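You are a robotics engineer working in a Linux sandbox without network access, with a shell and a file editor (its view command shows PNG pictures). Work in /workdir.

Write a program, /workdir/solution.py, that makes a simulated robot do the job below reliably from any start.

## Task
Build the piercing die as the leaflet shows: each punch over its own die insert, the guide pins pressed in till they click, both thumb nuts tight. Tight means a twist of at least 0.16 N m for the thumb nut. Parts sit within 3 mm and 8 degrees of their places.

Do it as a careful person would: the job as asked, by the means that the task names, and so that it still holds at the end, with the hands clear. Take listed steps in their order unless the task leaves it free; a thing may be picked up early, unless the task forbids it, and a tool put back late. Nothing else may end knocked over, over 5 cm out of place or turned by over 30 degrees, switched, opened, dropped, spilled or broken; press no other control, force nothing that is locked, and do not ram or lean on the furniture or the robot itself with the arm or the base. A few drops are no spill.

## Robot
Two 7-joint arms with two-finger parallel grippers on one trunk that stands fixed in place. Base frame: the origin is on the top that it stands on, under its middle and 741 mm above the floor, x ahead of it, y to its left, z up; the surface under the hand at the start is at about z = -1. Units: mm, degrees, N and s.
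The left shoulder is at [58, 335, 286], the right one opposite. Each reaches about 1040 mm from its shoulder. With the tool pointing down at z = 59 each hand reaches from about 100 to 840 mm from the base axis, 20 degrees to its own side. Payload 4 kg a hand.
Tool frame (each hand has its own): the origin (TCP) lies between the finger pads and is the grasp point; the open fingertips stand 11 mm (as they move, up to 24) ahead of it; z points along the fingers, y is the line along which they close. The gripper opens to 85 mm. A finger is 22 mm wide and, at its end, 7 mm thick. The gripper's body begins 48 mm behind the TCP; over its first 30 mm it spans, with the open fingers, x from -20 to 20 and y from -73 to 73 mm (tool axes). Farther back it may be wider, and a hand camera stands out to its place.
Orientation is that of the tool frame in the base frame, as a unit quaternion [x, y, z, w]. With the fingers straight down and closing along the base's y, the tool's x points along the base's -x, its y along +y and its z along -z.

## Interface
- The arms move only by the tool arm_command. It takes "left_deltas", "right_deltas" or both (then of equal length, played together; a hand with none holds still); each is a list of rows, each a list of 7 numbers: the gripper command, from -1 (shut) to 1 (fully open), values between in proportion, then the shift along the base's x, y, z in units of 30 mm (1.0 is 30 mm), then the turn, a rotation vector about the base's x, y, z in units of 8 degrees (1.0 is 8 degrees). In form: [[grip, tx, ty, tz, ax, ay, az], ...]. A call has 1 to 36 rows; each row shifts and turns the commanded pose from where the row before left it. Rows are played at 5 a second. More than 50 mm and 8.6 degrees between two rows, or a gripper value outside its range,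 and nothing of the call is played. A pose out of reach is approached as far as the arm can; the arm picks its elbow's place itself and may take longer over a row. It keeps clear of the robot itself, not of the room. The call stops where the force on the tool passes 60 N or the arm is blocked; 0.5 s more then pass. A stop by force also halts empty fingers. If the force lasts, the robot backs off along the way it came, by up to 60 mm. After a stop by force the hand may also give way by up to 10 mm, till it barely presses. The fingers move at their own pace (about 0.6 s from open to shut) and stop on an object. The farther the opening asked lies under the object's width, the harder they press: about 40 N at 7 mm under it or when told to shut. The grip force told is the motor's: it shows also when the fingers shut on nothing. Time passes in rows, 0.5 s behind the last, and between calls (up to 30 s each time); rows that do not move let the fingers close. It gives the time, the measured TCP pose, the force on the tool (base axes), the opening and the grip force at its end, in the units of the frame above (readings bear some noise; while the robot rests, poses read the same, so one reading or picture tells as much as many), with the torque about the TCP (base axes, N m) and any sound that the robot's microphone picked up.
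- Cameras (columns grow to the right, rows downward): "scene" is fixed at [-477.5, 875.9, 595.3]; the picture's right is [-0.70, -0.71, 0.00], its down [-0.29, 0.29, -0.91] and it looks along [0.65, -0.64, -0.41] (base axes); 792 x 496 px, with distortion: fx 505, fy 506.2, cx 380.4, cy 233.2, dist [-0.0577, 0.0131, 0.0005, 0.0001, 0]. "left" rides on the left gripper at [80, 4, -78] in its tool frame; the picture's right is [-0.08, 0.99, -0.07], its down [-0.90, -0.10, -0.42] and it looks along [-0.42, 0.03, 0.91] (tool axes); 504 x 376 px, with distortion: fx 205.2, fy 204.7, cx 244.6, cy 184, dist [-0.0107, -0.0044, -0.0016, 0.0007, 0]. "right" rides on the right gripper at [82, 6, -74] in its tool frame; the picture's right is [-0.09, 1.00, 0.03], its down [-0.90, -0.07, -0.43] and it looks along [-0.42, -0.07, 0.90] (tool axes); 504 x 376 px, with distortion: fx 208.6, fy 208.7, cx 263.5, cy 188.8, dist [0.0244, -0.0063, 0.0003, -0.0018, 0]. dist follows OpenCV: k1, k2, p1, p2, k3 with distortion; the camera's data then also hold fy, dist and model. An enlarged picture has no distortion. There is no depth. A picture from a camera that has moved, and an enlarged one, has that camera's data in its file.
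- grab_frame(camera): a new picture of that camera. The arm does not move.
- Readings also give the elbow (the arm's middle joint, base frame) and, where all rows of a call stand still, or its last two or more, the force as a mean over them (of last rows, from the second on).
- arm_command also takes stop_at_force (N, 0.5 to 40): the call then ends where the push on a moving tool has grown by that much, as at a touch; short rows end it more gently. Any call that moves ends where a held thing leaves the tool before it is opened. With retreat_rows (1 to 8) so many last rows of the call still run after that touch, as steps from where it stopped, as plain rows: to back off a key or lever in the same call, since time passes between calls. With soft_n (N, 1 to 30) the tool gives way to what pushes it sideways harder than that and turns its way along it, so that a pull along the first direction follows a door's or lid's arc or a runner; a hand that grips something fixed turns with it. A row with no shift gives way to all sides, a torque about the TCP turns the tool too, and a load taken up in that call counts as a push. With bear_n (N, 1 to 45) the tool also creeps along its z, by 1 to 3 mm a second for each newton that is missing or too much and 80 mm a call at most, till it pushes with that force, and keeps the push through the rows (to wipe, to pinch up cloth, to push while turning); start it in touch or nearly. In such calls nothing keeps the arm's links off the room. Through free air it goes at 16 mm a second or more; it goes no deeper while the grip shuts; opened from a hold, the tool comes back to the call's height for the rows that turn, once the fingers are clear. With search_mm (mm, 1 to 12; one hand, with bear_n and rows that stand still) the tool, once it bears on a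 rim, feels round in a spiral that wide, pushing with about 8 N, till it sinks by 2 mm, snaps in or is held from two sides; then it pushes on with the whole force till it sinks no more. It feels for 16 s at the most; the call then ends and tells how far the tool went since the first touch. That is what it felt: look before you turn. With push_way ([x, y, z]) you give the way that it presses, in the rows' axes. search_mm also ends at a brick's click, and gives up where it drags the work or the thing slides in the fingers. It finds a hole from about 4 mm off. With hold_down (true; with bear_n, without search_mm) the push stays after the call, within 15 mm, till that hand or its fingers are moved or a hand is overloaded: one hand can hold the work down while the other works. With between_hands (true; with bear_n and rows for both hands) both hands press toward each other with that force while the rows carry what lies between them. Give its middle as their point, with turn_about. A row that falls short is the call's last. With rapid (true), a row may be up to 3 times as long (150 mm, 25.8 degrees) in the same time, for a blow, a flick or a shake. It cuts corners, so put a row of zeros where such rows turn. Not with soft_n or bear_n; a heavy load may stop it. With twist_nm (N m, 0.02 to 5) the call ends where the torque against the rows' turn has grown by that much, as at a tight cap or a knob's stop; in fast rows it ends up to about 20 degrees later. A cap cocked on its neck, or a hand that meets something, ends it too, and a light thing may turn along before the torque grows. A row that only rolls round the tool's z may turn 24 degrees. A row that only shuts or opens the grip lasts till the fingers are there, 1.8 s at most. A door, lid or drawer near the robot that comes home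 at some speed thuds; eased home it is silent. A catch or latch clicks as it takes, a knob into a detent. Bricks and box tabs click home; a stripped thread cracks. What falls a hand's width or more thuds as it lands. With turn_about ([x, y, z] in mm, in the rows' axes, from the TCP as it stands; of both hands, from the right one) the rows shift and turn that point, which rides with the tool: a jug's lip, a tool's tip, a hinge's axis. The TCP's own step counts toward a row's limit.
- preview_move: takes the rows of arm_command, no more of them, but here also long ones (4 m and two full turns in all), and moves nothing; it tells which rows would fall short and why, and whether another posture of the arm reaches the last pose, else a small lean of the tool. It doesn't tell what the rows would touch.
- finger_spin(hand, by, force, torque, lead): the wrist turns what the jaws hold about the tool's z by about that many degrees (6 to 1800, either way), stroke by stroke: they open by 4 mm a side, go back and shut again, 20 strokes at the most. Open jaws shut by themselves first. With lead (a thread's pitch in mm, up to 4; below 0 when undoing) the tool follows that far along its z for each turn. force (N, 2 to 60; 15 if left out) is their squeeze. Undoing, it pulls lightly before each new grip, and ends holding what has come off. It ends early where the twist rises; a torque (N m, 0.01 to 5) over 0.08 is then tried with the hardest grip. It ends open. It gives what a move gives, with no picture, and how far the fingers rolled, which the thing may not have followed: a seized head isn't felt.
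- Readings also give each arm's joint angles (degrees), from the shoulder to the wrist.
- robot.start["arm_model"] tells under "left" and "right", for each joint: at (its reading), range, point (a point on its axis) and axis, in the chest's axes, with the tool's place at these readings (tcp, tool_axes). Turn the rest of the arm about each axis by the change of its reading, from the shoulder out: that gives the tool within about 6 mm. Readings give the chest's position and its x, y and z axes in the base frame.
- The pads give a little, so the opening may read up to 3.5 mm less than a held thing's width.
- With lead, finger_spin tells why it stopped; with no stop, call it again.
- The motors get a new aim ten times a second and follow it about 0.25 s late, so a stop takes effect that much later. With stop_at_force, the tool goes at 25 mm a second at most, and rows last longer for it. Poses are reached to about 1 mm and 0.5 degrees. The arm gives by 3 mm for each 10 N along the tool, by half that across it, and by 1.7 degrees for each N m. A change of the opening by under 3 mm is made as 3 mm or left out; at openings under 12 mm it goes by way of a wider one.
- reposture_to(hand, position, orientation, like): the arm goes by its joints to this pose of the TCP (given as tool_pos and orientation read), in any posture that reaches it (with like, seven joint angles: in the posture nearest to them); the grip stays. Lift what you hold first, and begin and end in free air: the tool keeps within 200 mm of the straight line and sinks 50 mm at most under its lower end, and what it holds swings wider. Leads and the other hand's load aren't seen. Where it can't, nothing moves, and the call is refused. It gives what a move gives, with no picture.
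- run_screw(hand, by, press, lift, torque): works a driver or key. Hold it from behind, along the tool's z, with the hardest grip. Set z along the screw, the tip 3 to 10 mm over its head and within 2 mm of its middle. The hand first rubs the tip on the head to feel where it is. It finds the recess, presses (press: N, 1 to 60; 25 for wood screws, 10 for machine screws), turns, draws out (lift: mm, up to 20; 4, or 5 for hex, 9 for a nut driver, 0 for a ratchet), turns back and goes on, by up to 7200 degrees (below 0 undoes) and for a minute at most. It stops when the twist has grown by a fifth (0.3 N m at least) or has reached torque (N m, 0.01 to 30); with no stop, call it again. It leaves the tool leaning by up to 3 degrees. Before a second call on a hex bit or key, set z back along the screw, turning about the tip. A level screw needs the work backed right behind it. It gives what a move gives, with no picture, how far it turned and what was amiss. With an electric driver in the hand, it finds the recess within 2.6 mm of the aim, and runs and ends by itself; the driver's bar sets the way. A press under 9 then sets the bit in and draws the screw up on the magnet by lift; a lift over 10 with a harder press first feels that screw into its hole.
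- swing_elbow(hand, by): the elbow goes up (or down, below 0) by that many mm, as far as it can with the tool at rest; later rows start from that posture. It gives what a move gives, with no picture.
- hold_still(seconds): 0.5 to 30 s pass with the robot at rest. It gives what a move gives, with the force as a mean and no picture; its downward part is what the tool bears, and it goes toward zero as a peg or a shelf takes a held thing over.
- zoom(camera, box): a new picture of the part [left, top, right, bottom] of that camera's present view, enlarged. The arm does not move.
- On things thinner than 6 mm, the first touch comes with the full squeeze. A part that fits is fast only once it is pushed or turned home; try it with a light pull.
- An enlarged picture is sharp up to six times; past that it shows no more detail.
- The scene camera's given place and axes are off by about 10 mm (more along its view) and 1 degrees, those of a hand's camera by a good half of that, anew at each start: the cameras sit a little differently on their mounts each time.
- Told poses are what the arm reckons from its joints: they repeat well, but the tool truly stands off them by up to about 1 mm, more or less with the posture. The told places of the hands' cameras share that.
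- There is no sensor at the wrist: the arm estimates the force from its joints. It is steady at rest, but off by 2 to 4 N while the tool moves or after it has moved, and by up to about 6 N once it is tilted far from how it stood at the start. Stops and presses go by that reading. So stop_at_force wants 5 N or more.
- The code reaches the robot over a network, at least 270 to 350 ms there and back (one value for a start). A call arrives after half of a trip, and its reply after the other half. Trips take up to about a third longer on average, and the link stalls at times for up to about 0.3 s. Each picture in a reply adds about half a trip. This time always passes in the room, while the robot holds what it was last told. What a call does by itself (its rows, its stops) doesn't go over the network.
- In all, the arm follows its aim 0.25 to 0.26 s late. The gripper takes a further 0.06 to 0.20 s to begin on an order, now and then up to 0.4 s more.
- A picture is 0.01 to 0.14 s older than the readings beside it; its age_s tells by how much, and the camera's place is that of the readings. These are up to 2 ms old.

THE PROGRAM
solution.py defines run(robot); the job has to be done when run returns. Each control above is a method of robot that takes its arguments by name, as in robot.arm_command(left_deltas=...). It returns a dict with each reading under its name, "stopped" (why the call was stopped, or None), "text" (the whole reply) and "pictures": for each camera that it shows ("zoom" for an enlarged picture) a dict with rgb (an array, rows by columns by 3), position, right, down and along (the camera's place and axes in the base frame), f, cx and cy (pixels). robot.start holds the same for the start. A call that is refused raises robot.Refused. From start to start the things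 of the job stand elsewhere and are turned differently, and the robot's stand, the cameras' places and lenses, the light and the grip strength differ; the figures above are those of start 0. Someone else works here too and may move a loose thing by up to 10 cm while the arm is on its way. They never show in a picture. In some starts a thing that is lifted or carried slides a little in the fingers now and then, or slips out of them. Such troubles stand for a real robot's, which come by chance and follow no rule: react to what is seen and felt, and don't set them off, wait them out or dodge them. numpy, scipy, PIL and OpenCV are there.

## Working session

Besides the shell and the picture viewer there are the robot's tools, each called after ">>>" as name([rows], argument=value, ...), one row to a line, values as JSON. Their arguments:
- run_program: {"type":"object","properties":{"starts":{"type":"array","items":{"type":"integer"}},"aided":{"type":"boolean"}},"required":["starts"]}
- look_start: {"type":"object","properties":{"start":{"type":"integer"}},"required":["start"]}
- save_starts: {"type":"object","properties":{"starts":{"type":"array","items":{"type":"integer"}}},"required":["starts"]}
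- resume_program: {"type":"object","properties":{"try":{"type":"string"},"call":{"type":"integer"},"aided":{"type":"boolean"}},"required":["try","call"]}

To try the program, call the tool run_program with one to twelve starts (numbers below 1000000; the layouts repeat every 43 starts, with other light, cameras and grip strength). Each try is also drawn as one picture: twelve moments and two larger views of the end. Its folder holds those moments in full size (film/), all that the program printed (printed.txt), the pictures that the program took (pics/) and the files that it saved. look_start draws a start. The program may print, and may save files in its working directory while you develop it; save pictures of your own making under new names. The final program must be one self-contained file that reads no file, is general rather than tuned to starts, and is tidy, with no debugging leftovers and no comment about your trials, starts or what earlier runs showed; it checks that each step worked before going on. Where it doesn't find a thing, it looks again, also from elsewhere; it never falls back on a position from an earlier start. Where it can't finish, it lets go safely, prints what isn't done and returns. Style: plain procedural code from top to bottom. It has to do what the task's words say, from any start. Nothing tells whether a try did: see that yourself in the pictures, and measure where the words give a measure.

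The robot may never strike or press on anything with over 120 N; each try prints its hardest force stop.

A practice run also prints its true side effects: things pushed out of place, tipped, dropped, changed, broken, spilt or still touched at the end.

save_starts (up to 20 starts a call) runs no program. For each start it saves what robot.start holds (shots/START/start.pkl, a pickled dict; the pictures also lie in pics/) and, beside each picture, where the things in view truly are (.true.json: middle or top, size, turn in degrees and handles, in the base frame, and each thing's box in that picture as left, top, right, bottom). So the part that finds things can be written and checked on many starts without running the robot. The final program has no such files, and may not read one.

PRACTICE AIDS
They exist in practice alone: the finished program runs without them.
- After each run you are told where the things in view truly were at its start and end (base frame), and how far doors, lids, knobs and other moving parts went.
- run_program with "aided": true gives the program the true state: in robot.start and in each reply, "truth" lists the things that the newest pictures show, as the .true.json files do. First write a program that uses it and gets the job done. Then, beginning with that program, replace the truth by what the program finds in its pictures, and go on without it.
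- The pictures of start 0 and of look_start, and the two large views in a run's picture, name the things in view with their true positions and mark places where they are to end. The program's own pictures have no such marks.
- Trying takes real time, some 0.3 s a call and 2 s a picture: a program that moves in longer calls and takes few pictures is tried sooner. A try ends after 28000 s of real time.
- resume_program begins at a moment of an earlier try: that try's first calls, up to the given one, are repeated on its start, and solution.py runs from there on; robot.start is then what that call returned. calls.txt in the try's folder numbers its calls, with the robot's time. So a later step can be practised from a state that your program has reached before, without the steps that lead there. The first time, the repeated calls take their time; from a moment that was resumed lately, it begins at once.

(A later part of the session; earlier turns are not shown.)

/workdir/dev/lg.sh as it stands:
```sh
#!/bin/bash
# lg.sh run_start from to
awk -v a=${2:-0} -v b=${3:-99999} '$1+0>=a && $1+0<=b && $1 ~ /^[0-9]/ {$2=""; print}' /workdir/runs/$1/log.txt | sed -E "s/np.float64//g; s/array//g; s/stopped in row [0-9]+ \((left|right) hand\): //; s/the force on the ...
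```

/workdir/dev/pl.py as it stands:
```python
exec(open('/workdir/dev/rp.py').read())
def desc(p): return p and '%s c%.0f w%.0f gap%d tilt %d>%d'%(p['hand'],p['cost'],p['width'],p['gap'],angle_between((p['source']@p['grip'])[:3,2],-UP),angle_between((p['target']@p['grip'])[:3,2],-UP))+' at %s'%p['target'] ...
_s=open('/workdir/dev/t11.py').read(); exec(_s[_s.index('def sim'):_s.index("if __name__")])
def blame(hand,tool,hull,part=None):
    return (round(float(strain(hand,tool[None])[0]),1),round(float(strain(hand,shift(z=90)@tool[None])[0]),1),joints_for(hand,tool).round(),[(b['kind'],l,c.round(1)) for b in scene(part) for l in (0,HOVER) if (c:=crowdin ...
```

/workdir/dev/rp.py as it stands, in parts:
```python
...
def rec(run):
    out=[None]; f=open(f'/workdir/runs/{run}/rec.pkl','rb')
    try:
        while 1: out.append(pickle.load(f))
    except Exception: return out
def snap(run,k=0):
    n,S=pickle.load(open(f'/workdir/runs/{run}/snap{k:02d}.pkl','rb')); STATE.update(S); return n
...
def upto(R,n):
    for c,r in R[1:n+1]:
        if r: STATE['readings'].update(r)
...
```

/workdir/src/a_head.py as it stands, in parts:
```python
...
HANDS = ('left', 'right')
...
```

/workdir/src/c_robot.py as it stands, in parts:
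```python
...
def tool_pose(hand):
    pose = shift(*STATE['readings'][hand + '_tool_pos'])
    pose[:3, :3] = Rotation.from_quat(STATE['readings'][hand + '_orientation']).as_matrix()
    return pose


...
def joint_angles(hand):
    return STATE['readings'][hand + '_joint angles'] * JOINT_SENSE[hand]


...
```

```bash
cd /workdir; F='> put_down\|< put_down\|< set_aside\|locate_shoe\|> seek\|< seek\|> set_aside\|shoe v'; dev/lg.sh 028_start27 140 700 | grep "find_parts" | cut -c1-200 | sed -E 's/\(v[^)]*\)//' ; dev/lg.sh 028_start27 1460 1475 | grep -v "$F" | cut -c1-175; dev/lg.sh 028_start27 1650 1672 | grep -v "$F" | cut -c1-175; echo; dev/lg.sh 028_start29 540 560 | grep -v "$F" | cut -c1-175; cd dev; cat > /tmp/b.py <<'E'
exec(open('/workdir/dev/pl.py').read())
for run,k,ns in (('028_start27',15,range(1460,1473)),('028_start29',9,range(544,552))):
    R=rec(run); snap(run,k)
    for n in ns:
        c,r=R[n]
        if r and c!='zoom': upto(R,n); print(n,c[:3],*[(tool_pose(h)[:3,3].round(),tool_pose(h)[:3,2].round(2),joint_angles(h).round()) for h in HANDS if tool_pose(h)[2,3]<320 or n==ns[0]])
E
python /tmp/b.py | sed 's/array//g; s/[.,]* \+/ /g'
```

```text
145 find_parts  (small insert square insert large insert guide pin) (20 -695.4) (680 684.6) -> ([485. 627.6 9.9] [395. 669.6 9.9] [ 446. -260.4 16.4]) mi
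175 find_parts  (collar) (305.0 407.6) (665.0 847.6) 0.5 -> ([494. 497.6 9.9] [341. 503.6 9.9]) missing ['collar']
205 find_parts  (collar) (215.0 449.6) (575.0 889.6) 0.5 -> ([491. 500.6 9.9] [338. 506.6 9.9]) missing ['collar']
231 find_parts  (collar) (266.0 -480.4) (626.0 -40.4) 0.5 -> () missing ['collar']
329 find_parts  (collar) (20 -695.9) (680 684.1) -> ([473. 636.1 9.9] [398. 675.1 9.9]) missing ['collar']
359 find_parts  (collar) (293.0 416.1) (653.0 856.1) 0.5 -> ([497. 491.1 -2.1] [344. 506.1 9.9]) missing ['collar']
389 find_parts  (collar) (218.0 455.1) (578.0 895.1) 0.5 -> ([488. 491.1 -2.1] [338. 506.1 9.9]) missing ['collar']
559 find_parts  (collar) (20 -696.3) (680 683.7) -> ([521. 629.7 9.9] [263. 332.7 21.1] [389. 656.7 9.9]) missing ['collar']
589 find_parts  (collar) (341.0 409.7) (701.0 849.7) 0.3 -> ([341. 505.7 9.9] [500. 496.7 9.9]) missing ['collar']
615 find_parts  (collar) (83.0 112.7) (443.0 552.7) 0.3 -> () missing ['collar']
645 find_parts  (collar) (209.0 436.7) (569.0 876.7) 0.3 -> ([500. 490.7 -2.1] [389. 502.7 9.9]) missing ['collar']
1460 seen_in_place (collar (-78 0 65.2) 89) 1.5 -> <collar [-78.0 0.1 65.8 t0.3 h0.0] m0.87/183>
1460 < fit_part -> True cpu1
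1460 > do_step (collar (78 0 65.2) 89)
1460 access_to_spot <collar [474.2 648.4 1.4 t90.0 h78.0] m0.60/313> fn 28.5 -> None cpu7
1460 > fit_part <collar [474.2 648.4 1.4 t90.0 h78.0] m0.60/313> (collar (78 0 65.2) 89) fn
1463 . arm {} [471.4 665.7 151.4] F [-3.0 -3.2 -2.3] w 35.3 the force on the tool passed its limit at 116 N (the readings are from after the stop)
1463 travel left [460.5 650.8 60.6 t142.0 h-9.9] -> False
1463 < pick_up -> None
1463 < fit_part -> False
1463 access_to_spot <collar [474.2 648.4 1.4 t90.0 h78.0] m0.60/313> fn 31.6 -> None cpu8
1463 > fit_part <collar [474.2 648.4 1.4 t90.0 h78.0] m0.60/313> (collar (78 0 65.2) 89) fn
1466 . arm {} [473.7 669.6 158.8] F [0.6 -0.1 0.8] w 33.9 the force on the tool passed its limit at 118 N (the readings are from after the stop)
1466 travel left [460.5 650.8 60.6 t142.0 h170.1] -> False
1466 < pick_up -> None
1466 < fit_part -> False
1466 access_to_spot <collar [474.2 648.4 1.4 t90.0 h78.0] m0.60/313> fn 32.9 -> None cpu8
1466 > fit_part <collar [474.2 648.4 1.4 t90.0 h78.0] m0.60/313> (collar (78 0 65.2) 89) fn
1467 . rep {} [516.3 611.6 142.2] F [-0.3 -3.2 4.8] w 49.6 stopped (left hand): the force on the tool passed its limit at 66 N (the readings are from after the stop)
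1467 travel left [487.8 646.0 60.6 t142.0 h170.1] -> False
1467 < pick_up -> None
1467 < fit_part -> False
1467 access_to_spot <collar [474.2 648.4 1.4 t90.0 h78.0] m0.60/313> fn 37.3 -> None cpu8
1467 > fit_part <collar [474.2 648.4 1.4 t90.0 h78.0] m0.60/313> (collar (78 0 65.2) 89) fn
1468 . rep {} [451.2 604.3 114.8] F [-1.4 -1.3 3.0] w 39.5 stopped (left hand): the arm was blocked (hand on something outside)
1468 travel left [487.8 646.0 60.6 t142.0 h-9.9] -> False
1468 < pick_up -> None
1468 < fit_part -> False
1468 access_to_spot <collar [474.2 648.4 1.4 t90.0 h78.0] m0.60/313> fn 47.5 -> fn cpu8
1473 recheck (v1473) -> False <collar [474.2 648.4 1.4 t90.0 h78.0] m0.60/313>
1473 < pick_up -> None cpu2
1652 find_parts (v1557 v1565 v1573 v1581) (collar) (20 -696.0) (680 684.0) -> () missing []
1652 access_to_spot <collar [473.8 648.7 1.4 t90.0 h-97.6] m0.62/315> fn 47.4 -> fn cpu8
1657 recheck (v1657) -> True <collar [467.5 657.2 1.4 t90.0 h-111.2] m0.42/211>
1660 . arm {} [466.7 636.2 127.3] F [4.2 -1.1 -11.8] w 45.9 the force on the tool passed its limit at 71 N (the readings are from after the stop)
1660 travel left [464.9 641.9 59.0 t135.0 h-99.8] -> False
1660 < pick_up -> None cpu3
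1660 > fit_part <collar [467.5 657.2 1.4 t90.0 h-111.2] m0.42/211> (collar (78 0 65.2) 89) fn
1663 . arm {} [467.7 676.6 152.8] F [-1.8 -2.6 4.9] w 46.8 the force on the tool passed its limit at 105 N (the readings are from after the stop)
1663 travel left [453.9 659.6 60.6 t142.0 h-9.8] -> False
1663 < pick_up -> None
1663 < fit_part -> False
1663 > fit_part <collar [467.5 657.2 1.4 t90.0 h-111.2] m0.42/211> (collar (78 0 65.2) 89) fn
1666 . arm {} [468.1 678.5 154.7] F [-0.4 0.0 2.3] w 53.2 the force on the tool passed its limit at 100 N (the readings are from after the stop)
1666 travel left [453.9 659.6 60.6 t142.0 h170.2] -> False
1666 < pick_up -> None
1666 < fit_part -> False
1666 > fit_part <collar [467.5 657.2 1.4 t90.0 h-111.2] m0.42/211> (collar (78 0 65.2) 89) fn
1669 . arm {} [465.5 674.3 148.6] F [-1.3 -2.5 -2.4] w 46.5 the force on the tool passed its limit at 105 N (the readings are from after the stop)
1669 travel left [453.9 659.6 60.6 t142.0 h-9.8] -> False
1669 < pick_up -> None
1669 < fit_part -> False
1669 > fit_part <collar [467.5 657.2 1.4 t90.0 h-111.2] m0.42/211> (collar (78 0 65.2) 89) fn
1672 . arm {} [465.5 675.8 151.0] F [-0.2 -3.3 -0.6] w 46.8 the force on the tool passed its limit at 107 N (the readings are from after the stop)
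1672 travel left [453.9 659.6 60.6 t142.0 h170.2] -> False
1672 < pick_up -> None
1672 < fit_part -> False
1672 > fit_part <collar [467.5 657.2 1.4 t90.0 h-111.2] m0.42/211> (collar (78 0 65.2) 89) fn

540 . arm {saf9} [233.4 -31.4 81.8] F [-0.6 -1.5 6.0] w 24.8
544 seen_in_place (spring (-78 0 36.5) 89) 1.0 -> <spring [-78.0 0.4 37.1 t0.1 h0.0] m0.90/226>
544 < fit_part -> True cpu1
544 > do_step (spring (78 0 36.5) 89)
544 > fit_part <spring [299.8 406.0 11.6 t90.0 h-5.9] m0.77/810> (spring (78 0 36.5) 89) fn
548 . arm {} [301.9 424.5 92.4] F [1.5 -0.6 -0.4] w 30.4 the force on the tool passed its limit at 66 N (the readings are from after the stop)
548 travel left [301.8 424.7 69.0 t142.0 h83.9] -> False
548 < pick_up -> None
548 < fit_part -> False
548 access_to_spot <spring [299.8 406.0 11.6 t90.0 h-5.9] m0.77/810> fn 30.0 -> fn cpu3
553 recheck (v553) -> True <spring [300.0 405.7 11.7 t90.0 h-5.8] m0.77/132>
555 . arm {saf8} [310.5 404.8 30.7] F [0.6 -0.5 1.0] w 37.2
556 recheck (v553 v556) -> True <spring [300.2 405.7 11.7 t90.0 h-5.4] m0.81/264>
559 < pick_up -> <plan left c8.5 w25 gap12 grip[0.0 -0.0 21.7 t90.0 h-0.0] target[400.0 20.0 12.2 t90.0 h-22.5]> cpu3
1461 arm (([314 38 291.]) ([-0.35 0.24 -0.91]) ([-44 30 -2 74 -4 100 -12.]))
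1462 rep (([460 651 289.]) ([ 0.61 -0.11 -0.79]) ([ 59 19 1 100 -45 55 94.]))
1463 arm (([471 666 151.]) ([ 0.63 -0.05 -0.77]) ([ 64 32 -8 111 -64 34 123.]))
1464 arm (([474 670 296.]) ([ 0.65 -0.05 -0.76]) ([ 60 19 -1 99 -47 52 97.]))
1465 rep (([461 651 290.]) ([ 0.61 -0.11 -0.78]) ([ 58 19 2 100 -46 56 -86.]))
1466 arm (([474 670 159.]) ([ 0.65 -0.05 -0.76]) ([ 64 32 -6 110 -65 36 -56.]))
1467 rep (([516 612 142.]) ([ 0.3 -0.3 -0.9]) ([ 46 40 -0 87 -30 58 -95.]))
1468 rep (([451 604 115.]) ([-0.56 0  -0.83]) ([25 56 1 62 14 93 7.]))
1469 arm (([452 603 251.]) ([-0.57 -0.02 -0.82]) ([ 26 50 2 49 14 113 13.]))
1470 rep (([471 633 250.]) ([ 0.12 0.7  -0.71]) ([ 14 21 -2 111 63 48 68.]))
1471 arm (([472 634 58.]) ([ 0.12 0.7  -0.71]) ([ 8 46 8 119 96 36 21.]))
1472 arm (([472 634 58.]) ([ 0.12 0.7  -0.71]) ([ 8 46 8 119 96 36 21.]))
545 arm (([233 -32 178.]) ([ 0.01 -0  -1 ]) ([ 57 15 4 116 -2 49 -78.]))
546 rep
547 rep (([302 425 258.]) ([-0.06 -0.61 -0.79]) ([ 48 18 0 108 -22 87 -29.]))
548 arm (([302 424 92.]) ([-0.07 -0.61 -0.79]) ([ 47 37 0 118 -25 60 -17.]))
549 arm (([301 424 259.]) ([-0.06 -0.61 -0.79]) ([ 46 18 2 108 -22 87 -28.]))
550 rep (([310 405 258.]) ([-0.5  0.06 -0.86]) ([ 9 19 -0 101 7 89 12.]))
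551 arm (([310 405 72.]) ([-0.5  0.05 -0.87]) ([ 8 38 0 114 8 58 8.]))
```

View /workdir/runs/028_start27/film.png

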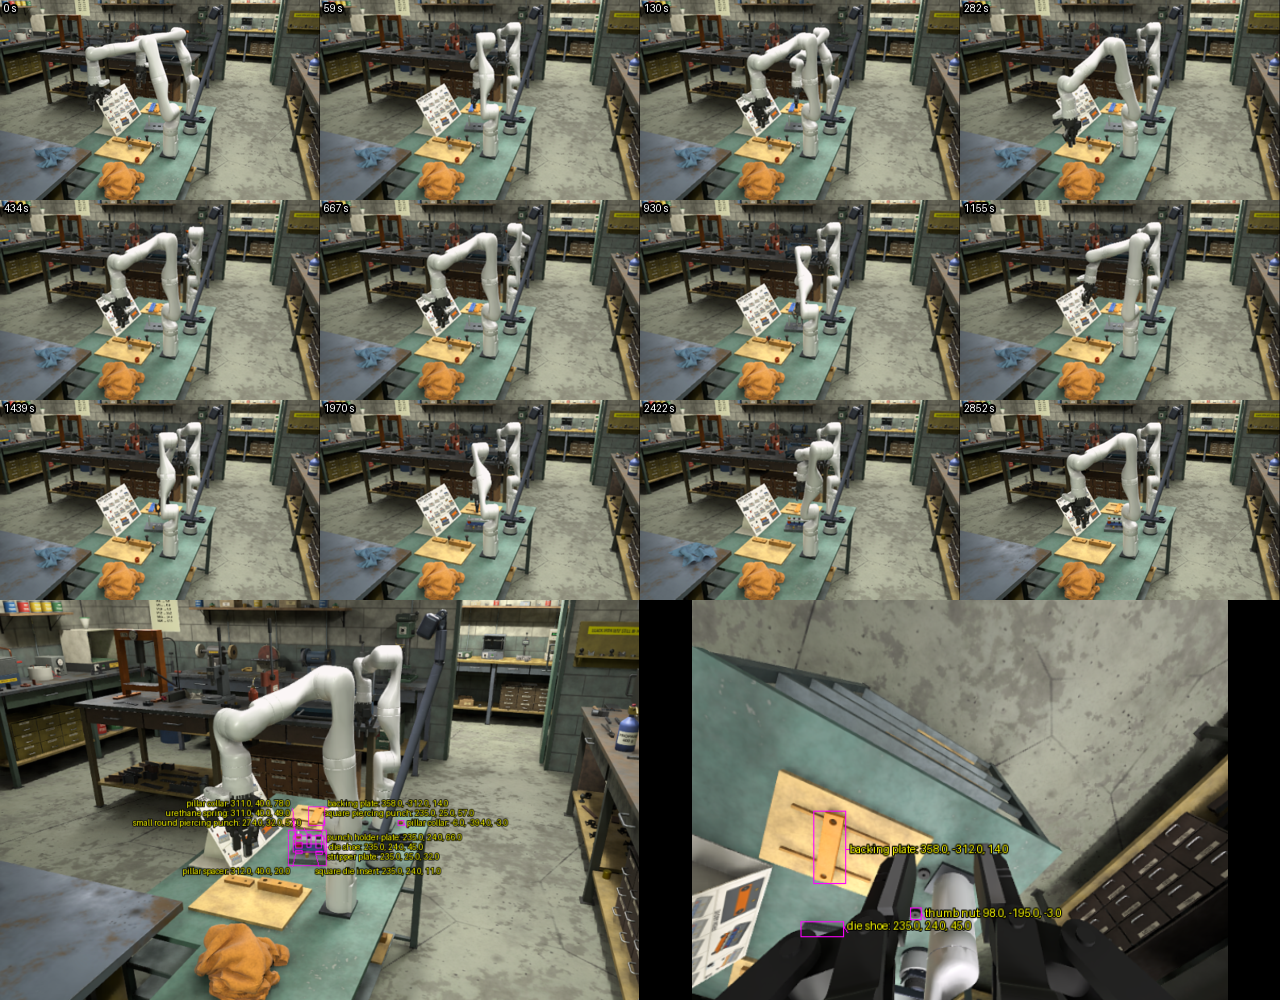

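```bash
cd /workdir; wc -l src/*.py; cat src/a_head.py src/b_geom.py src/b_shapes.py src/c_robot.py
```

```text
   46 src/a_head.py
   65 src/b_geom.py
  206 src/b_shapes.py
  101 src/c_robot.py
  200 src/d_vision.py
   53 src/e_calib.py
   77 src/f_world.py
  220 src/g_detect.py
  291 src/h_plan.py
  193 src/i_move.py
  460 src/j_task.py
 1912 total
"""Builds the piercing die of the leaflet with a two-armed robot. Units: mm, degrees, N."""
from collections import Counter
from functools import lru_cache, reduce
from itertools import product

import cv2
import numpy as np
from scipy.spatial.transform import Rotation

HANDS = ('left', 'right')
SIDE = {'left': 1, 'right': -1}
SHOULDER = {'left': np.array([60.0, 330.0, 286.0]), 'right': np.array([60.0, -330.0, 286.0])}
JOINT_SENSE = {'left': np.array([-1, 1, 1, 1, 1, 1, 1]), 'right': np.array([1, 1, -1, 1, -1, 1, -1])}
UPPER_ARM, FOREARM, HAND_LENGTH = 420.8, 314.4, 309.6
JOINT_LOW = np.array([-82, -45, -90, 14, -140, 16, -163])
JOINT_HIGH = np.array([135, 100, 90, 142, 140, 113, 163])
ARM_ERROR = np.array([0.3, 0.3, 0.3, 0.06, 0.06, 0.06])
ARM_GIVE = 0.15
CAMERA_ERROR = np.array([6, 6, 6, 0.6, 0.6, 0.6, 0.4])
PAD_STRIP = np.array([(11.05, 1.5, -38.4), (11.05, 6.6, -38.4), (10.8, 6.6, -4.0), (10.8, 1.5, -4.0)])
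MAP_CORNER, MAP_CELL, MAP_CELLS = np.array([-200, -1050, 20]), np.array([5, 5, 35]), np.array([220, 420, 7])
HUES = {'white': (0.02, -0.03), 'red': (0.85, -0.1), 'brass': (0.2, -0.6), 'blue': (-0.24, 0.28),
        'orange': (0.48, -0.48), 'table': (-0.14, -0.14)}
COLOURS = ('black', 'white', 'red', 'brass', 'blue', 'orange')
MAY_LOOK = {'orange': ('orange', 'brass')}
SCAN_BOXES = [[20 + 152 * i, 10 + 115 * j, 180 + 152 * i, 130 + 115 * j] for i in range(3) for j in range(2)]
SCAN_BOXES.append([150, 225, 354, 376])
HOVER = 42
COST_LIMIT = 75
STUD_TOP = 89
PRESS_FORCES = ((10, 16, 22, 28), (16, 26, 32, 38), (20, 32, 40, 45), (20, 32, 40, 45))
NUT_LEAD, NUT_SNUG, NUT_FIRM = 1.25, 0.25, 0.4

# The leaflet's steps: the part, where its middle belongs in the shoe's frame, and the height of what it first enters.
STEPS = [('small insert', (-39, 0, -1), 0), ('square insert', (0, 0, -1), 0), ('large insert', (40, 0, -1), 0),
         ('guide pin', (-39, -42, 3), 0), ('guide pin', (39, -42, 3), 0),
         ('spacer', (-78, 0, 8), STUD_TOP), ('spacer', (78, 0, 8), STUD_TOP),
         ('stripper plate', (0, 0, 20), STUD_TOP),
         ('spring', (-78, 0, 36.5), STUD_TOP), ('spring', (78, 0, 36.5), STUD_TOP),
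         ('holder plate', (0, 0, 54), STUD_TOP),
         ('small punch', (-39, 0, 44.5), 59), ('square punch', (0, 0, 44.5), 59), ('large punch', (40, 0, 44.5), 59),
         ('collar', (-78, 0, 65.2), STUD_TOP), ('collar', (78, 0, 65.2), STUD_TOP),
         ('backing plate', (0, 0, 75.3), STUD_TOP),
         ('thumb nut', (-78, 0, 87), STUD_TOP), ('thumb nut', (78, 0, 87), STUD_TOP)]
UP = np.array([0.0, 0.0, 1.0])
STATE = {}


# ---------------------------------------------------------------- geometry

def unit(v):
    return v / (np.linalg.norm(v, axis=-1, keepdims=True) + 1e-12)


def shift(x=0.0, y=0.0, z=0.0):
    """A pure translation as a 4 x 4 pose; arrays give a stack of poses."""
    offset = np.stack(np.broadcast_arrays(x, y, z), -1)
    pose = np.tile(np.eye(4), offset.shape[:-1] + (1, 1))
    pose[..., :3, 3] = offset
    return pose


def turn(x=0.0, y=0.0, z=0.0):
    """A rotation vector in degrees as a 4 x 4 pose; arrays give a stack of poses."""
    vector = np.stack(np.broadcast_arrays(x, y, z), -1).astype(float)
    pose = np.tile(np.eye(4), (vector.size // 3, 1, 1))
    pose[:, :3, :3] = Rotation.from_rotvec(vector.reshape(-1, 3), degrees=True).as_matrix()
    return pose.reshape(vector.shape[:-1] + (4, 4))


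def apply(pose, points):
    return np.asarray(points) @ np.swapaxes(pose[..., :3, :3], -1, -2) + (
        pose[:3, 3] if pose.ndim == 2 else pose[..., None, :3, 3])


def local(pose, points):
    return (np.asarray(points) - pose[:3, 3]) @ pose[:3, :3]


def nudged(pose, step):
    """The pose shifted by step[:3] and turned about its own origin by step[3:], in base axes."""
    moved = turn(*step[3:6]) @ pose
    moved[:3, 3] = pose[:3, 3] + step[:3]
    return moved


def step_between(start, end):
    rotation = Rotation.from_matrix(end[:3, :3] @ start[:3, :3].T)
    return np.r_[end[:3, 3] - start[:3, 3], rotation.as_rotvec(degrees=True)]


def angle_between(a, b):
    return np.degrees(np.arccos(np.clip((unit(a) * unit(b)).sum(-1), -1, 1)))


def joints_for(hand, tool):
    """Elbow-up joint angles, in the right-handed sense of tool_for, that give the tool pose(s)."""
    wrist = tool[..., :3, 3] - HAND_LENGTH * tool[..., :3, 2] - SHOULDER[hand]
    reach = np.linalg.norm(wrist, axis=-1)
    elbow = np.arccos(np.clip((reach ** 2 - UPPER_ARM ** 2 - FOREARM ** 2) / (2 * UPPER_ARM * FOREARM), -1, 1))
    lean = np.arccos(wrist[..., 2] / reach) - np.arctan2(FOREARM * np.sin(elbow), UPPER_ARM + FOREARM * np.cos(elbow))
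    swing = np.arctan2(wrist[..., 1], wrist[..., 0])
    m = turn(y=-np.degrees(lean + elbow)) @ turn(z=-np.degrees(swing)) @ tool @ turn(z=180)
    return np.degrees(np.stack([swing, lean, 0 * lean, elbow, np.arctan2(m[..., 1, 2], m[..., 0, 2]),
                                np.arccos(np.clip(m[..., 2, 2], -1, 1)), np.arctan2(m[..., 2, 1], -m[..., 2, 0])], -1))


def tool_for(hand, joints):
    q = np.asarray(joints, float).T
    return (shift(*SHOULDER[hand]) @ turn(z=q[0]) @ turn(y=q[1]) @ turn(z=q[2]) @ shift(z=UPPER_ARM) @ turn(y=q[3])
            @ turn(z=q[4]) @ shift(z=FOREARM) @ turn(y=q[5]) @ turn(z=q[6] + 180) @ shift(z=HAND_LENGTH))


# ---------------------------------------------------------------- shapes

def rod(radius, z0, z1, x=0.0, y=0.0, bevels=(0, 0)):
    return bar(radius, 0.0, z0, z1, x, y, bevels)


def bar(half_x, half_y, z0, z1, x=0.0, y=0.0, bevels=(0, 0)):
    """An upright prism; bevels are the chamfers of its lower and upper rim, negative for those of a hole."""
    return (x, y, z0, z1, half_x, half_y, bevels)


def shape(colour, solids, holes=(), fold=0, flips=True):
    """The first solid is the one to grip. fold is the symmetry about z (0: round); flips: both ends are alike."""
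    extent = max(np.hypot(np.hypot(abs(x) + a, abs(y) + b), max(-z0, z1)) for x, y, z0, z1, a, b, _ in solids)
    return dict(colour=colour, solids=list(solids), holes=list(holes), fold=fold, flips=flips, flutes=0, extent=extent,
                foot=min(solid[2] for solid in solids), top=max(solid[3] for solid in solids))


def ring(colour, radius, bore, height, bevels, countersink=0.0):
    return shape(colour, [rod(radius, -height / 2, height / 2, bevels=bevels)],
                 [rod(bore, -height / 2, height / 2, bevels=(-countersink, -countersink))], flips=bevels[0] == bevels[1])


def pierced_plate(colour, height):
    ends = (-height / 2, height / 2)
    holes = [rod(7.4, *ends, x) for x in (-78, 40, 78)] + [rod(4.4, *ends, -39), bar(5.4, 5.4, *ends)]
    return shape(colour, [bar(95, 19, *ends)], holes, fold=1)


SHAPES = {
    'shoe': shape('grey', [bar(110, 60, -22, 0)] + [rod(7, 0, 76, x) for x in (-78, 78)]
                  + [rod(3.8, 79, 88, x) for x in (-78, 78)],
                  [rod(11.4, -12, 0, -39), bar(12.5, 12.5, -12, 0), rod(15.4, -12, 0, 40),
                   rod(4.4, -12, 0, -39, -42), rod(4.4, -12, 0, 39, -42)], fold=1),
    'parts board': shape('wood', [bar(165, 120, -12, 0), bar(75, 18, 0, 30, -69.5, -70), bar(50, 18, 0, 12, 85.5, -70)],
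                         [rod(4.7, 0, 30, -124.5, -70), bar(5.8, 5.8, 0, 30, -69.5, -70), rod(7.7, 0, 30, -14.5, -70),
                          rod(4.9, 0, 12, 60.5, -70), rod(4.9, 0, 12, 110.5, -70)], fold=1),
    'plate board': shape('wood', [bar(165, 120, -12, 0)] + [bar(105, 4, 0, 8, 20, y) for y in (-60, 60)], fold=1),
    'leaflet': shape('white', [bar(148.5, 210, -2, 0, 148.5)], fold=1),
    'leaflet foot': shape('white', [bar(98, 210, 0, 6, 96)], fold=1),
    'arm base': shape('white', [bar(53, 50, -12, 0), rod(48, 0, 360), bar(15, 32, 0, 130, -45)], fold=1),
    'post': shape('black', [rod(56, -12, 60), bar(100, 24, 80, 108, -10), bar(60, 45, 60, 108, -45),
                            bar(60, 18, 108, 900, -42)], fold=1),
    'small insert': ring('white', 11, 4.1, 22, (1.5, 0)),
    'square insert': shape('white', [bar(12, 12, -11, 11, bevels=(1.5, 0))], [bar(5.1, 5.1, -11, 11)], 4, False),
    'large insert': ring('white', 15, 7.1, 22, (1.5, 0)),
    'guide pin': shape('brass', [rod(7, -3, 13, bevels=(0, 1.01)), rod(4, -13, -3, bevels=(1.5, 0))], flips=False),
    'spacer': ring('white', 12, 7.4, 16, (0.6, 0.6), 0.6),
    'stripper plate': pierced_plate('blue', 8),
    'spring': ring('red', 13.5, 7.5, 25, (0.6, 0.6), 0.6),
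    'holder plate': pierced_plate('white', 10),
    'small punch': shape('black', [rod(8, 14.5, 26.5, bevels=(0, 1)), rod(4, -26.5, 14.5, bevels=(1.5, 0))], flips=False),
    'square punch': shape('black', [bar(9, 9, 14.5, 26.5, bevels=(0, 1)), bar(5, 5, -26.5, 14.5, bevels=(1.5, 0))], fold=4, flips=False),
    'large punch': shape('black', [rod(11, 14.5, 26.5, bevels=(0, 1)), rod(7, -26.5, 14.5, bevels=(1.5, 0))], flips=False),
    'collar': ring('brass', 11.5, 7.4, 12.3, (0.6, 0.6), 0.6),
    'backing plate': shape('orange', [bar(95, 19, -4, 4)], [rod(7.5, -4, 4, x) for x in (-78, 78)], fold=2),
    'thumb nut': dict(shape('black', [rod(14.55, -3, 7), rod(9, -7, -3)], [rod(4.1, -7, 7, bevels=(-0.8, 0))], flips=False),
                      flutes=18),
}


def crossing(prism, origin, ways):
    """Distances at which rays enter and leave a prism; a miss enters after it leaves."""
    x, y, z0, z1, a, b, _ = prism
    ways = np.where(np.abs(ways) < 1e-9, 1e-9, ways)
    origin = origin - (x, y, (z0 + z1) / 2)
    middle, half = -origin / ways, np.array([a, b, (z1 - z0) / 2]) / np.abs(ways)
    if b:
        return (middle - half).max(-1), (middle + half).min(-1)
    flat = np.hypot(ways[..., 0], ways[..., 1])
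    nearest = -(origin[..., 0] * ways[..., 0] + origin[..., 1] * ways[..., 1]) / flat ** 2
    room = a * a - ((origin[..., 0] * ways[..., 1] - origin[..., 1] * ways[..., 0]) / flat) ** 2
    chord = np.sign(room) * np.sqrt(np.abs(room)) / flat
    return (np.maximum(nearest - chord, (middle - half)[..., 2]), np.minimum(nearest + chord, (middle + half)[..., 2]))


def first_hit(body, origin, ways):
    """Distance along each ray (base frame) to the body, infinite for a miss."""
    form = SHAPES[body['kind']]
    origin, ways = local(body['pose'], origin), ways @ body['pose'][:3, :3]
    holes = [crossing(hole, origin, ways) for hole in form['holes']]
    best = np.inf
    for solid in form['solids']:
        enter, leave = crossing(solid, origin, ways)
        for hole_enter, hole_leave in holes:
            enter = np.where((hole_enter <= enter + 1e-3) & (hole_leave > enter), hole_leave, enter)
        best = np.where((leave > enter + 0.05) & (enter > 0), np.minimum(best, enter), best)
    return best


def distance_to(body, points):
    """Distance of each point (base frame) from a body, its holes counted as solid."""
    px, py, pz = np.moveaxis(local(body['pose'], points), -1, 0)
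    best = np.inf
    for x, y, z0, z1, a, b, _ in SHAPES[body['kind']]['solids']:
        dx, dy = np.abs(px - x), np.abs(py - y)
        side = np.hypot(np.maximum(dx - a, 0), np.maximum(dy - b, 0)) if b else np.maximum(np.hypot(dx, dy) - a, 0)
        best = np.minimum(best, np.hypot(side, pz - np.clip(pz, z0, z1)))
    return best


def is_inside(body, points):
    """Which of the points (base frame) lie in the material of a body."""
    form, inside = SHAPES[body['kind']], False
    for prism in form['solids'] + form['holes']:
        enter, leave = crossing(prism, local(body['pose'], points), UP)
        inside = np.where((enter < 0) & (leave > 0), prism in form['solids'], inside)
    return inside


@lru_cache(None)
def fixed_edges(kind, spacing, distant):
    """Points and directions along the rims and corners of a shape, and the axis points of its rods.

    Flutes and small chamfers do not show from a distance.
    """
    points, ways, axes = [], [], [np.zeros((0, 4))]
    for prism in SHAPES[kind]['solids'] + SHAPES[kind]['holes']:
        x, y, z0, z1, a, b, bevels = prism
        lower, upper = (0 if distant and bevel <= 1 else bevel for bevel in bevels)
        rims = {(lower, z0), (0, z0 + abs(lower)), (0, z1 - abs(upper)), (upper, z1)}
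        levels = z0 + lower + (z1 - upper - z0 - lower) * fractions(z1 - z0, spacing)
        if b:
            corners = np.array([(a, b, 0), (-a, b, 0), (-a, -b, 0), (a, -b, 0)]) + (x, y, 0)
            for corner, side in zip(corners, np.roll(corners, -1, 0) - corners):
                level = [corner + t * side + inset * np.cross(UP, unit(side)) + z * UP
                         for t in fractions(np.linalg.norm(side), spacing) for inset, z in rims]
                points += level + [corner + z * UP for z in levels]
                ways += [unit(side)] * len(level) + [UP] * len(levels)
            continue
        angles = 2 * np.pi * fractions(2 * np.pi * a, min(spacing, a)) + [[0], [0.001]]
        flutes = SHAPES[kind]['flutes'] * (prism == SHAPES[kind]['solids'][0] and spacing < 2 and not distant)
        for inset, z in rims:
            radii = a - inset + np.clip(0.75 * np.sin(flutes * angles), -0.5, 0.5)
            rim, ahead = np.stack([x + radii * np.cos(angles), y + radii * np.sin(angles), z + 0 * angles], -1)
            points += list(rim)
            ways += list(unit(ahead - rim))
        if prism in SHAPES[kind]['solids']:
            axes.append([(x, y, z, a) for z in levels])
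    return np.array(points), np.array(ways), np.vstack(axes)


def fractions(length, spacing):
    count = max(1, round(length / spacing))
    return (np.arange(count) + 0.5) / count


def is_distant(body, eye):
    return np.linalg.norm(local(body['pose'], eye)) > 250


def outline(body, eye, spacing, others=()):
    """Points and directions (base frame) of those edges of a body that can be seen from the eye."""
    points, ways, axes = fixed_edges(body['kind'], spacing, is_distant(body, eye))
    toward = local(body['pose'], eye)[:2] - axes[:, :2]
    angle = np.arctan2(toward[:, 1], toward[:, 0]) + np.array([[-1], [1]]) * np.arccos(
        np.minimum(1, axes[:, 3] / (np.linalg.norm(toward, axis=1) + 1e-9)))
    flanks = (axes[:, :3] + axes[:, 3:] * np.stack([np.cos(angle), np.sin(angle), 0 * angle], -1)).reshape(-1, 3)
    points = apply(body['pose'], np.vstack([points, flanks]))
    ways = np.vstack([ways, np.tile(UP, (len(flanks), 1))]) @ body['pose'][:3, :3].T
    distance = np.linalg.norm(points - eye, axis=1)
    rays = (points - eye) / distance[:, None]
    seen = first_hit(body, eye, rays) > distance - 0.1
    for other in others:
        seen &= first_hit(other, eye, rays) > distance - 3
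    return points[seen], ways[seen]


@lru_cache(None)
def prism_points(prism):
    x, y, z0, z1, a, b, _ = prism
    if b:
        return box_points((x - a, y - b, z0), (x + a, y + b, z1), max(7, b / 3, (z1 - z0) / 20))
    return np.array([(x + a * np.cos(t), y + a * np.sin(t), z) for t in np.radians(np.arange(0, 360, 15))
                     for z in np.linspace(z0, z1, 3 + int((z1 - z0) / 20))])


@lru_cache(None)
def skin(kind):
    """Points all over the outside of a shape."""
    return np.vstack([prism_points(solid) for solid in SHAPES[kind]['solids']])


def box_points(low, high, spacing):
    """A lattice on the faces of a box."""
    ticks = [np.linspace(a, b, int(abs(b - a) / spacing) + 2) for a, b in zip(low, high)]
    points = np.stack(np.meshgrid(*ticks), -1).reshape(-1, 3)
    return points[(np.isclose(points, low) | np.isclose(points, high)).any(1)]


def fingertip(width):
    """How far the fingertips stand ahead of the TCP at an opening."""
    return np.sqrt(57.15 ** 2 - (width / 2 - 5.8) ** 2) - 32.6


def finger_boxes(width):
    """Opposite corners, in the tool frame, of the boxes that make up both fingers."""
    y, z = width / 2, fingertip(width)
    boxes = np.array([[(-11.2, y, z - 40), (11.2, y + 7, z)],
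                      [(-7.5, y + 7, z - 42), (7.5, y + 14.5, z - 8)],
                      [(-13.5, y, z - 60), (13.5, y + 26, z - 38)],
                      [(-19.5, y, -50), (19.5, y + 15, z - 39)],
                      [(-19.5, 0, -90), (19.5, 63 + width / 8.5, -48)]])
    return np.vstack([boxes, boxes * (1, -1, 1)])


# ---------------------------------------------------------------- moving the arms

def call(control, **arguments):
    """Uses one of the robot's controls, keeps its readings and counts the clicks heard."""
    reply = getattr(STATE['robot'], control)(**arguments)
    STATE['readings'].update(reply)
    STATE['clicks'] += 'snap' in str(reply.get('heard'))
    return reply


def tool_pose(hand):
    pose = shift(*STATE['readings'][hand + '_tool_pos'])
    pose[:3, :3] = Rotation.from_quat(STATE['readings'][hand + '_orientation']).as_matrix()
    return pose


def opening(hand):
    return STATE['readings'][hand + '_gripper_width']


def joint_angles(hand):
    return STATE['readings'][hand + '_joint angles'] * JOINT_SENSE[hand]


def play(hand, steps, **options):
    """Plays steps of six numbers (mm and degrees, base axes), keeps track of the commanded pose and gives the reply."""
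    grip = float(np.clip(STATE['grip'][hand] / 42.5 - 1, -1, 1))
    rows = [[grip] + (np.asarray(step) / (30, 30, 30, 8, 8, 8)).tolist() for step in steps]
    for first in range(0, len(rows), 36):
        reply = call('arm_command', **{hand + '_deltas': rows[first:first + 36]}, **options)
        if reply['stopped'] or 'out of reach' in reply['text']:
            STATE['aim'][hand] = tool_pose(hand)
            return reply
    STATE['aim'][hand] = reduce(nudged, steps, STATE['aim'][hand])
    return reply


def follow(hand, poses, stride=40.0, rest=0, **options):
    """Takes the tool through the poses in straight lines, then rests for some rows."""
    steps = []
    for start, end in zip([STATE['aim'][hand], *poses], poses):
        step = step_between(start, end)
        count = int(max(np.linalg.norm(step[:3]) / stride, np.linalg.norm(step[3:]) / 8.4)) + 1
        steps += [step / count] * count
    return play(hand, steps + [np.zeros(6)] * rest, **options)


def feel(hand, goal, force, stride=2.0, tries=5):
    """Goes straight toward the goal until the tool is stopped twice at the same place."""
    for attempt in range(tries):
        start, before = STATE['aim'][hand], tool_pose(hand)[:3, 3]
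        step = step_between(start, goal)
        if "row's line" not in (follow(hand, [goal], stride, stop_at_force=force)['stopped'] or ''):
            break
        share = (tool_pose(hand) - start)[:3, 3] @ step[:3] / (step[:3] @ step[:3] + 1e-9)
        STATE['aim'][hand] = nudged(start, np.clip(share, 0, 1) * step)
        if attempt and np.linalg.norm(tool_pose(hand)[:3, 3] - before) < 1:
            break


def bear(hand, forces, **options):
    """Pushes straight down with one force after the other, or until something clicks, and eases off again."""
    clicks = STATE['clicks']
    for force in forces:
        reply = play(hand, [np.zeros(6)] * 6, bear_n=force, push_way=[0, 0, -1], **options)
        if reply['stopped'] or STATE['clicks'] > clicks:
            break
    give = ARM_GIVE * (1 + tool_pose(hand)[2, 2] ** 2) * max(0, reply[hand + '_ft_force'][2] - 2)
    play(hand, [np.r_[give * UP, 0, 0, 0]])
    STATE['aim'][hand] = tool_pose(hand)


def rise(hand, height):
    """Draws the tool up, slowly at first."""
    follow(hand, [over(STATE['aim'][hand], min(height, stage)) for stage in (3, 10, np.inf)], stride=15)
    if np.abs(step_between(tool_pose(hand), STATE['aim'][hand])).max() > 1:
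        STATE['aim'][hand] = tool_pose(hand)


def set_grip(hand, width):
    STATE['grip'][hand] = width
    return play(hand, [np.zeros(6)] * 2)


def reposture(hand, pose):
    """Goes to the pose by the joints, into the elbow-up posture; tells whether the robot found a way to try."""
    try:
        reply = call('reposture_to', hand=hand, position=pose[:3, 3].tolist(),
                     orientation=Rotation.from_matrix(pose[:3, :3]).as_quat().tolist(),
                     like=(joints_for(hand, pose) * JOINT_SENSE[hand]).tolist())
    except STATE['robot'].Refused:
        return False
    STATE['aim'][hand] = pose if is_at(hand, pose) and not reply['stopped'] else tool_pose(hand)
    return True


def pointing(position, heading, tilt=0.0):
    """Tool pose with the camera on the side of the heading and the fingers tilted from plumb toward it."""
    return shift(*position) @ turn(z=heading) @ turn(x=180) @ turn(y=tilt)
```

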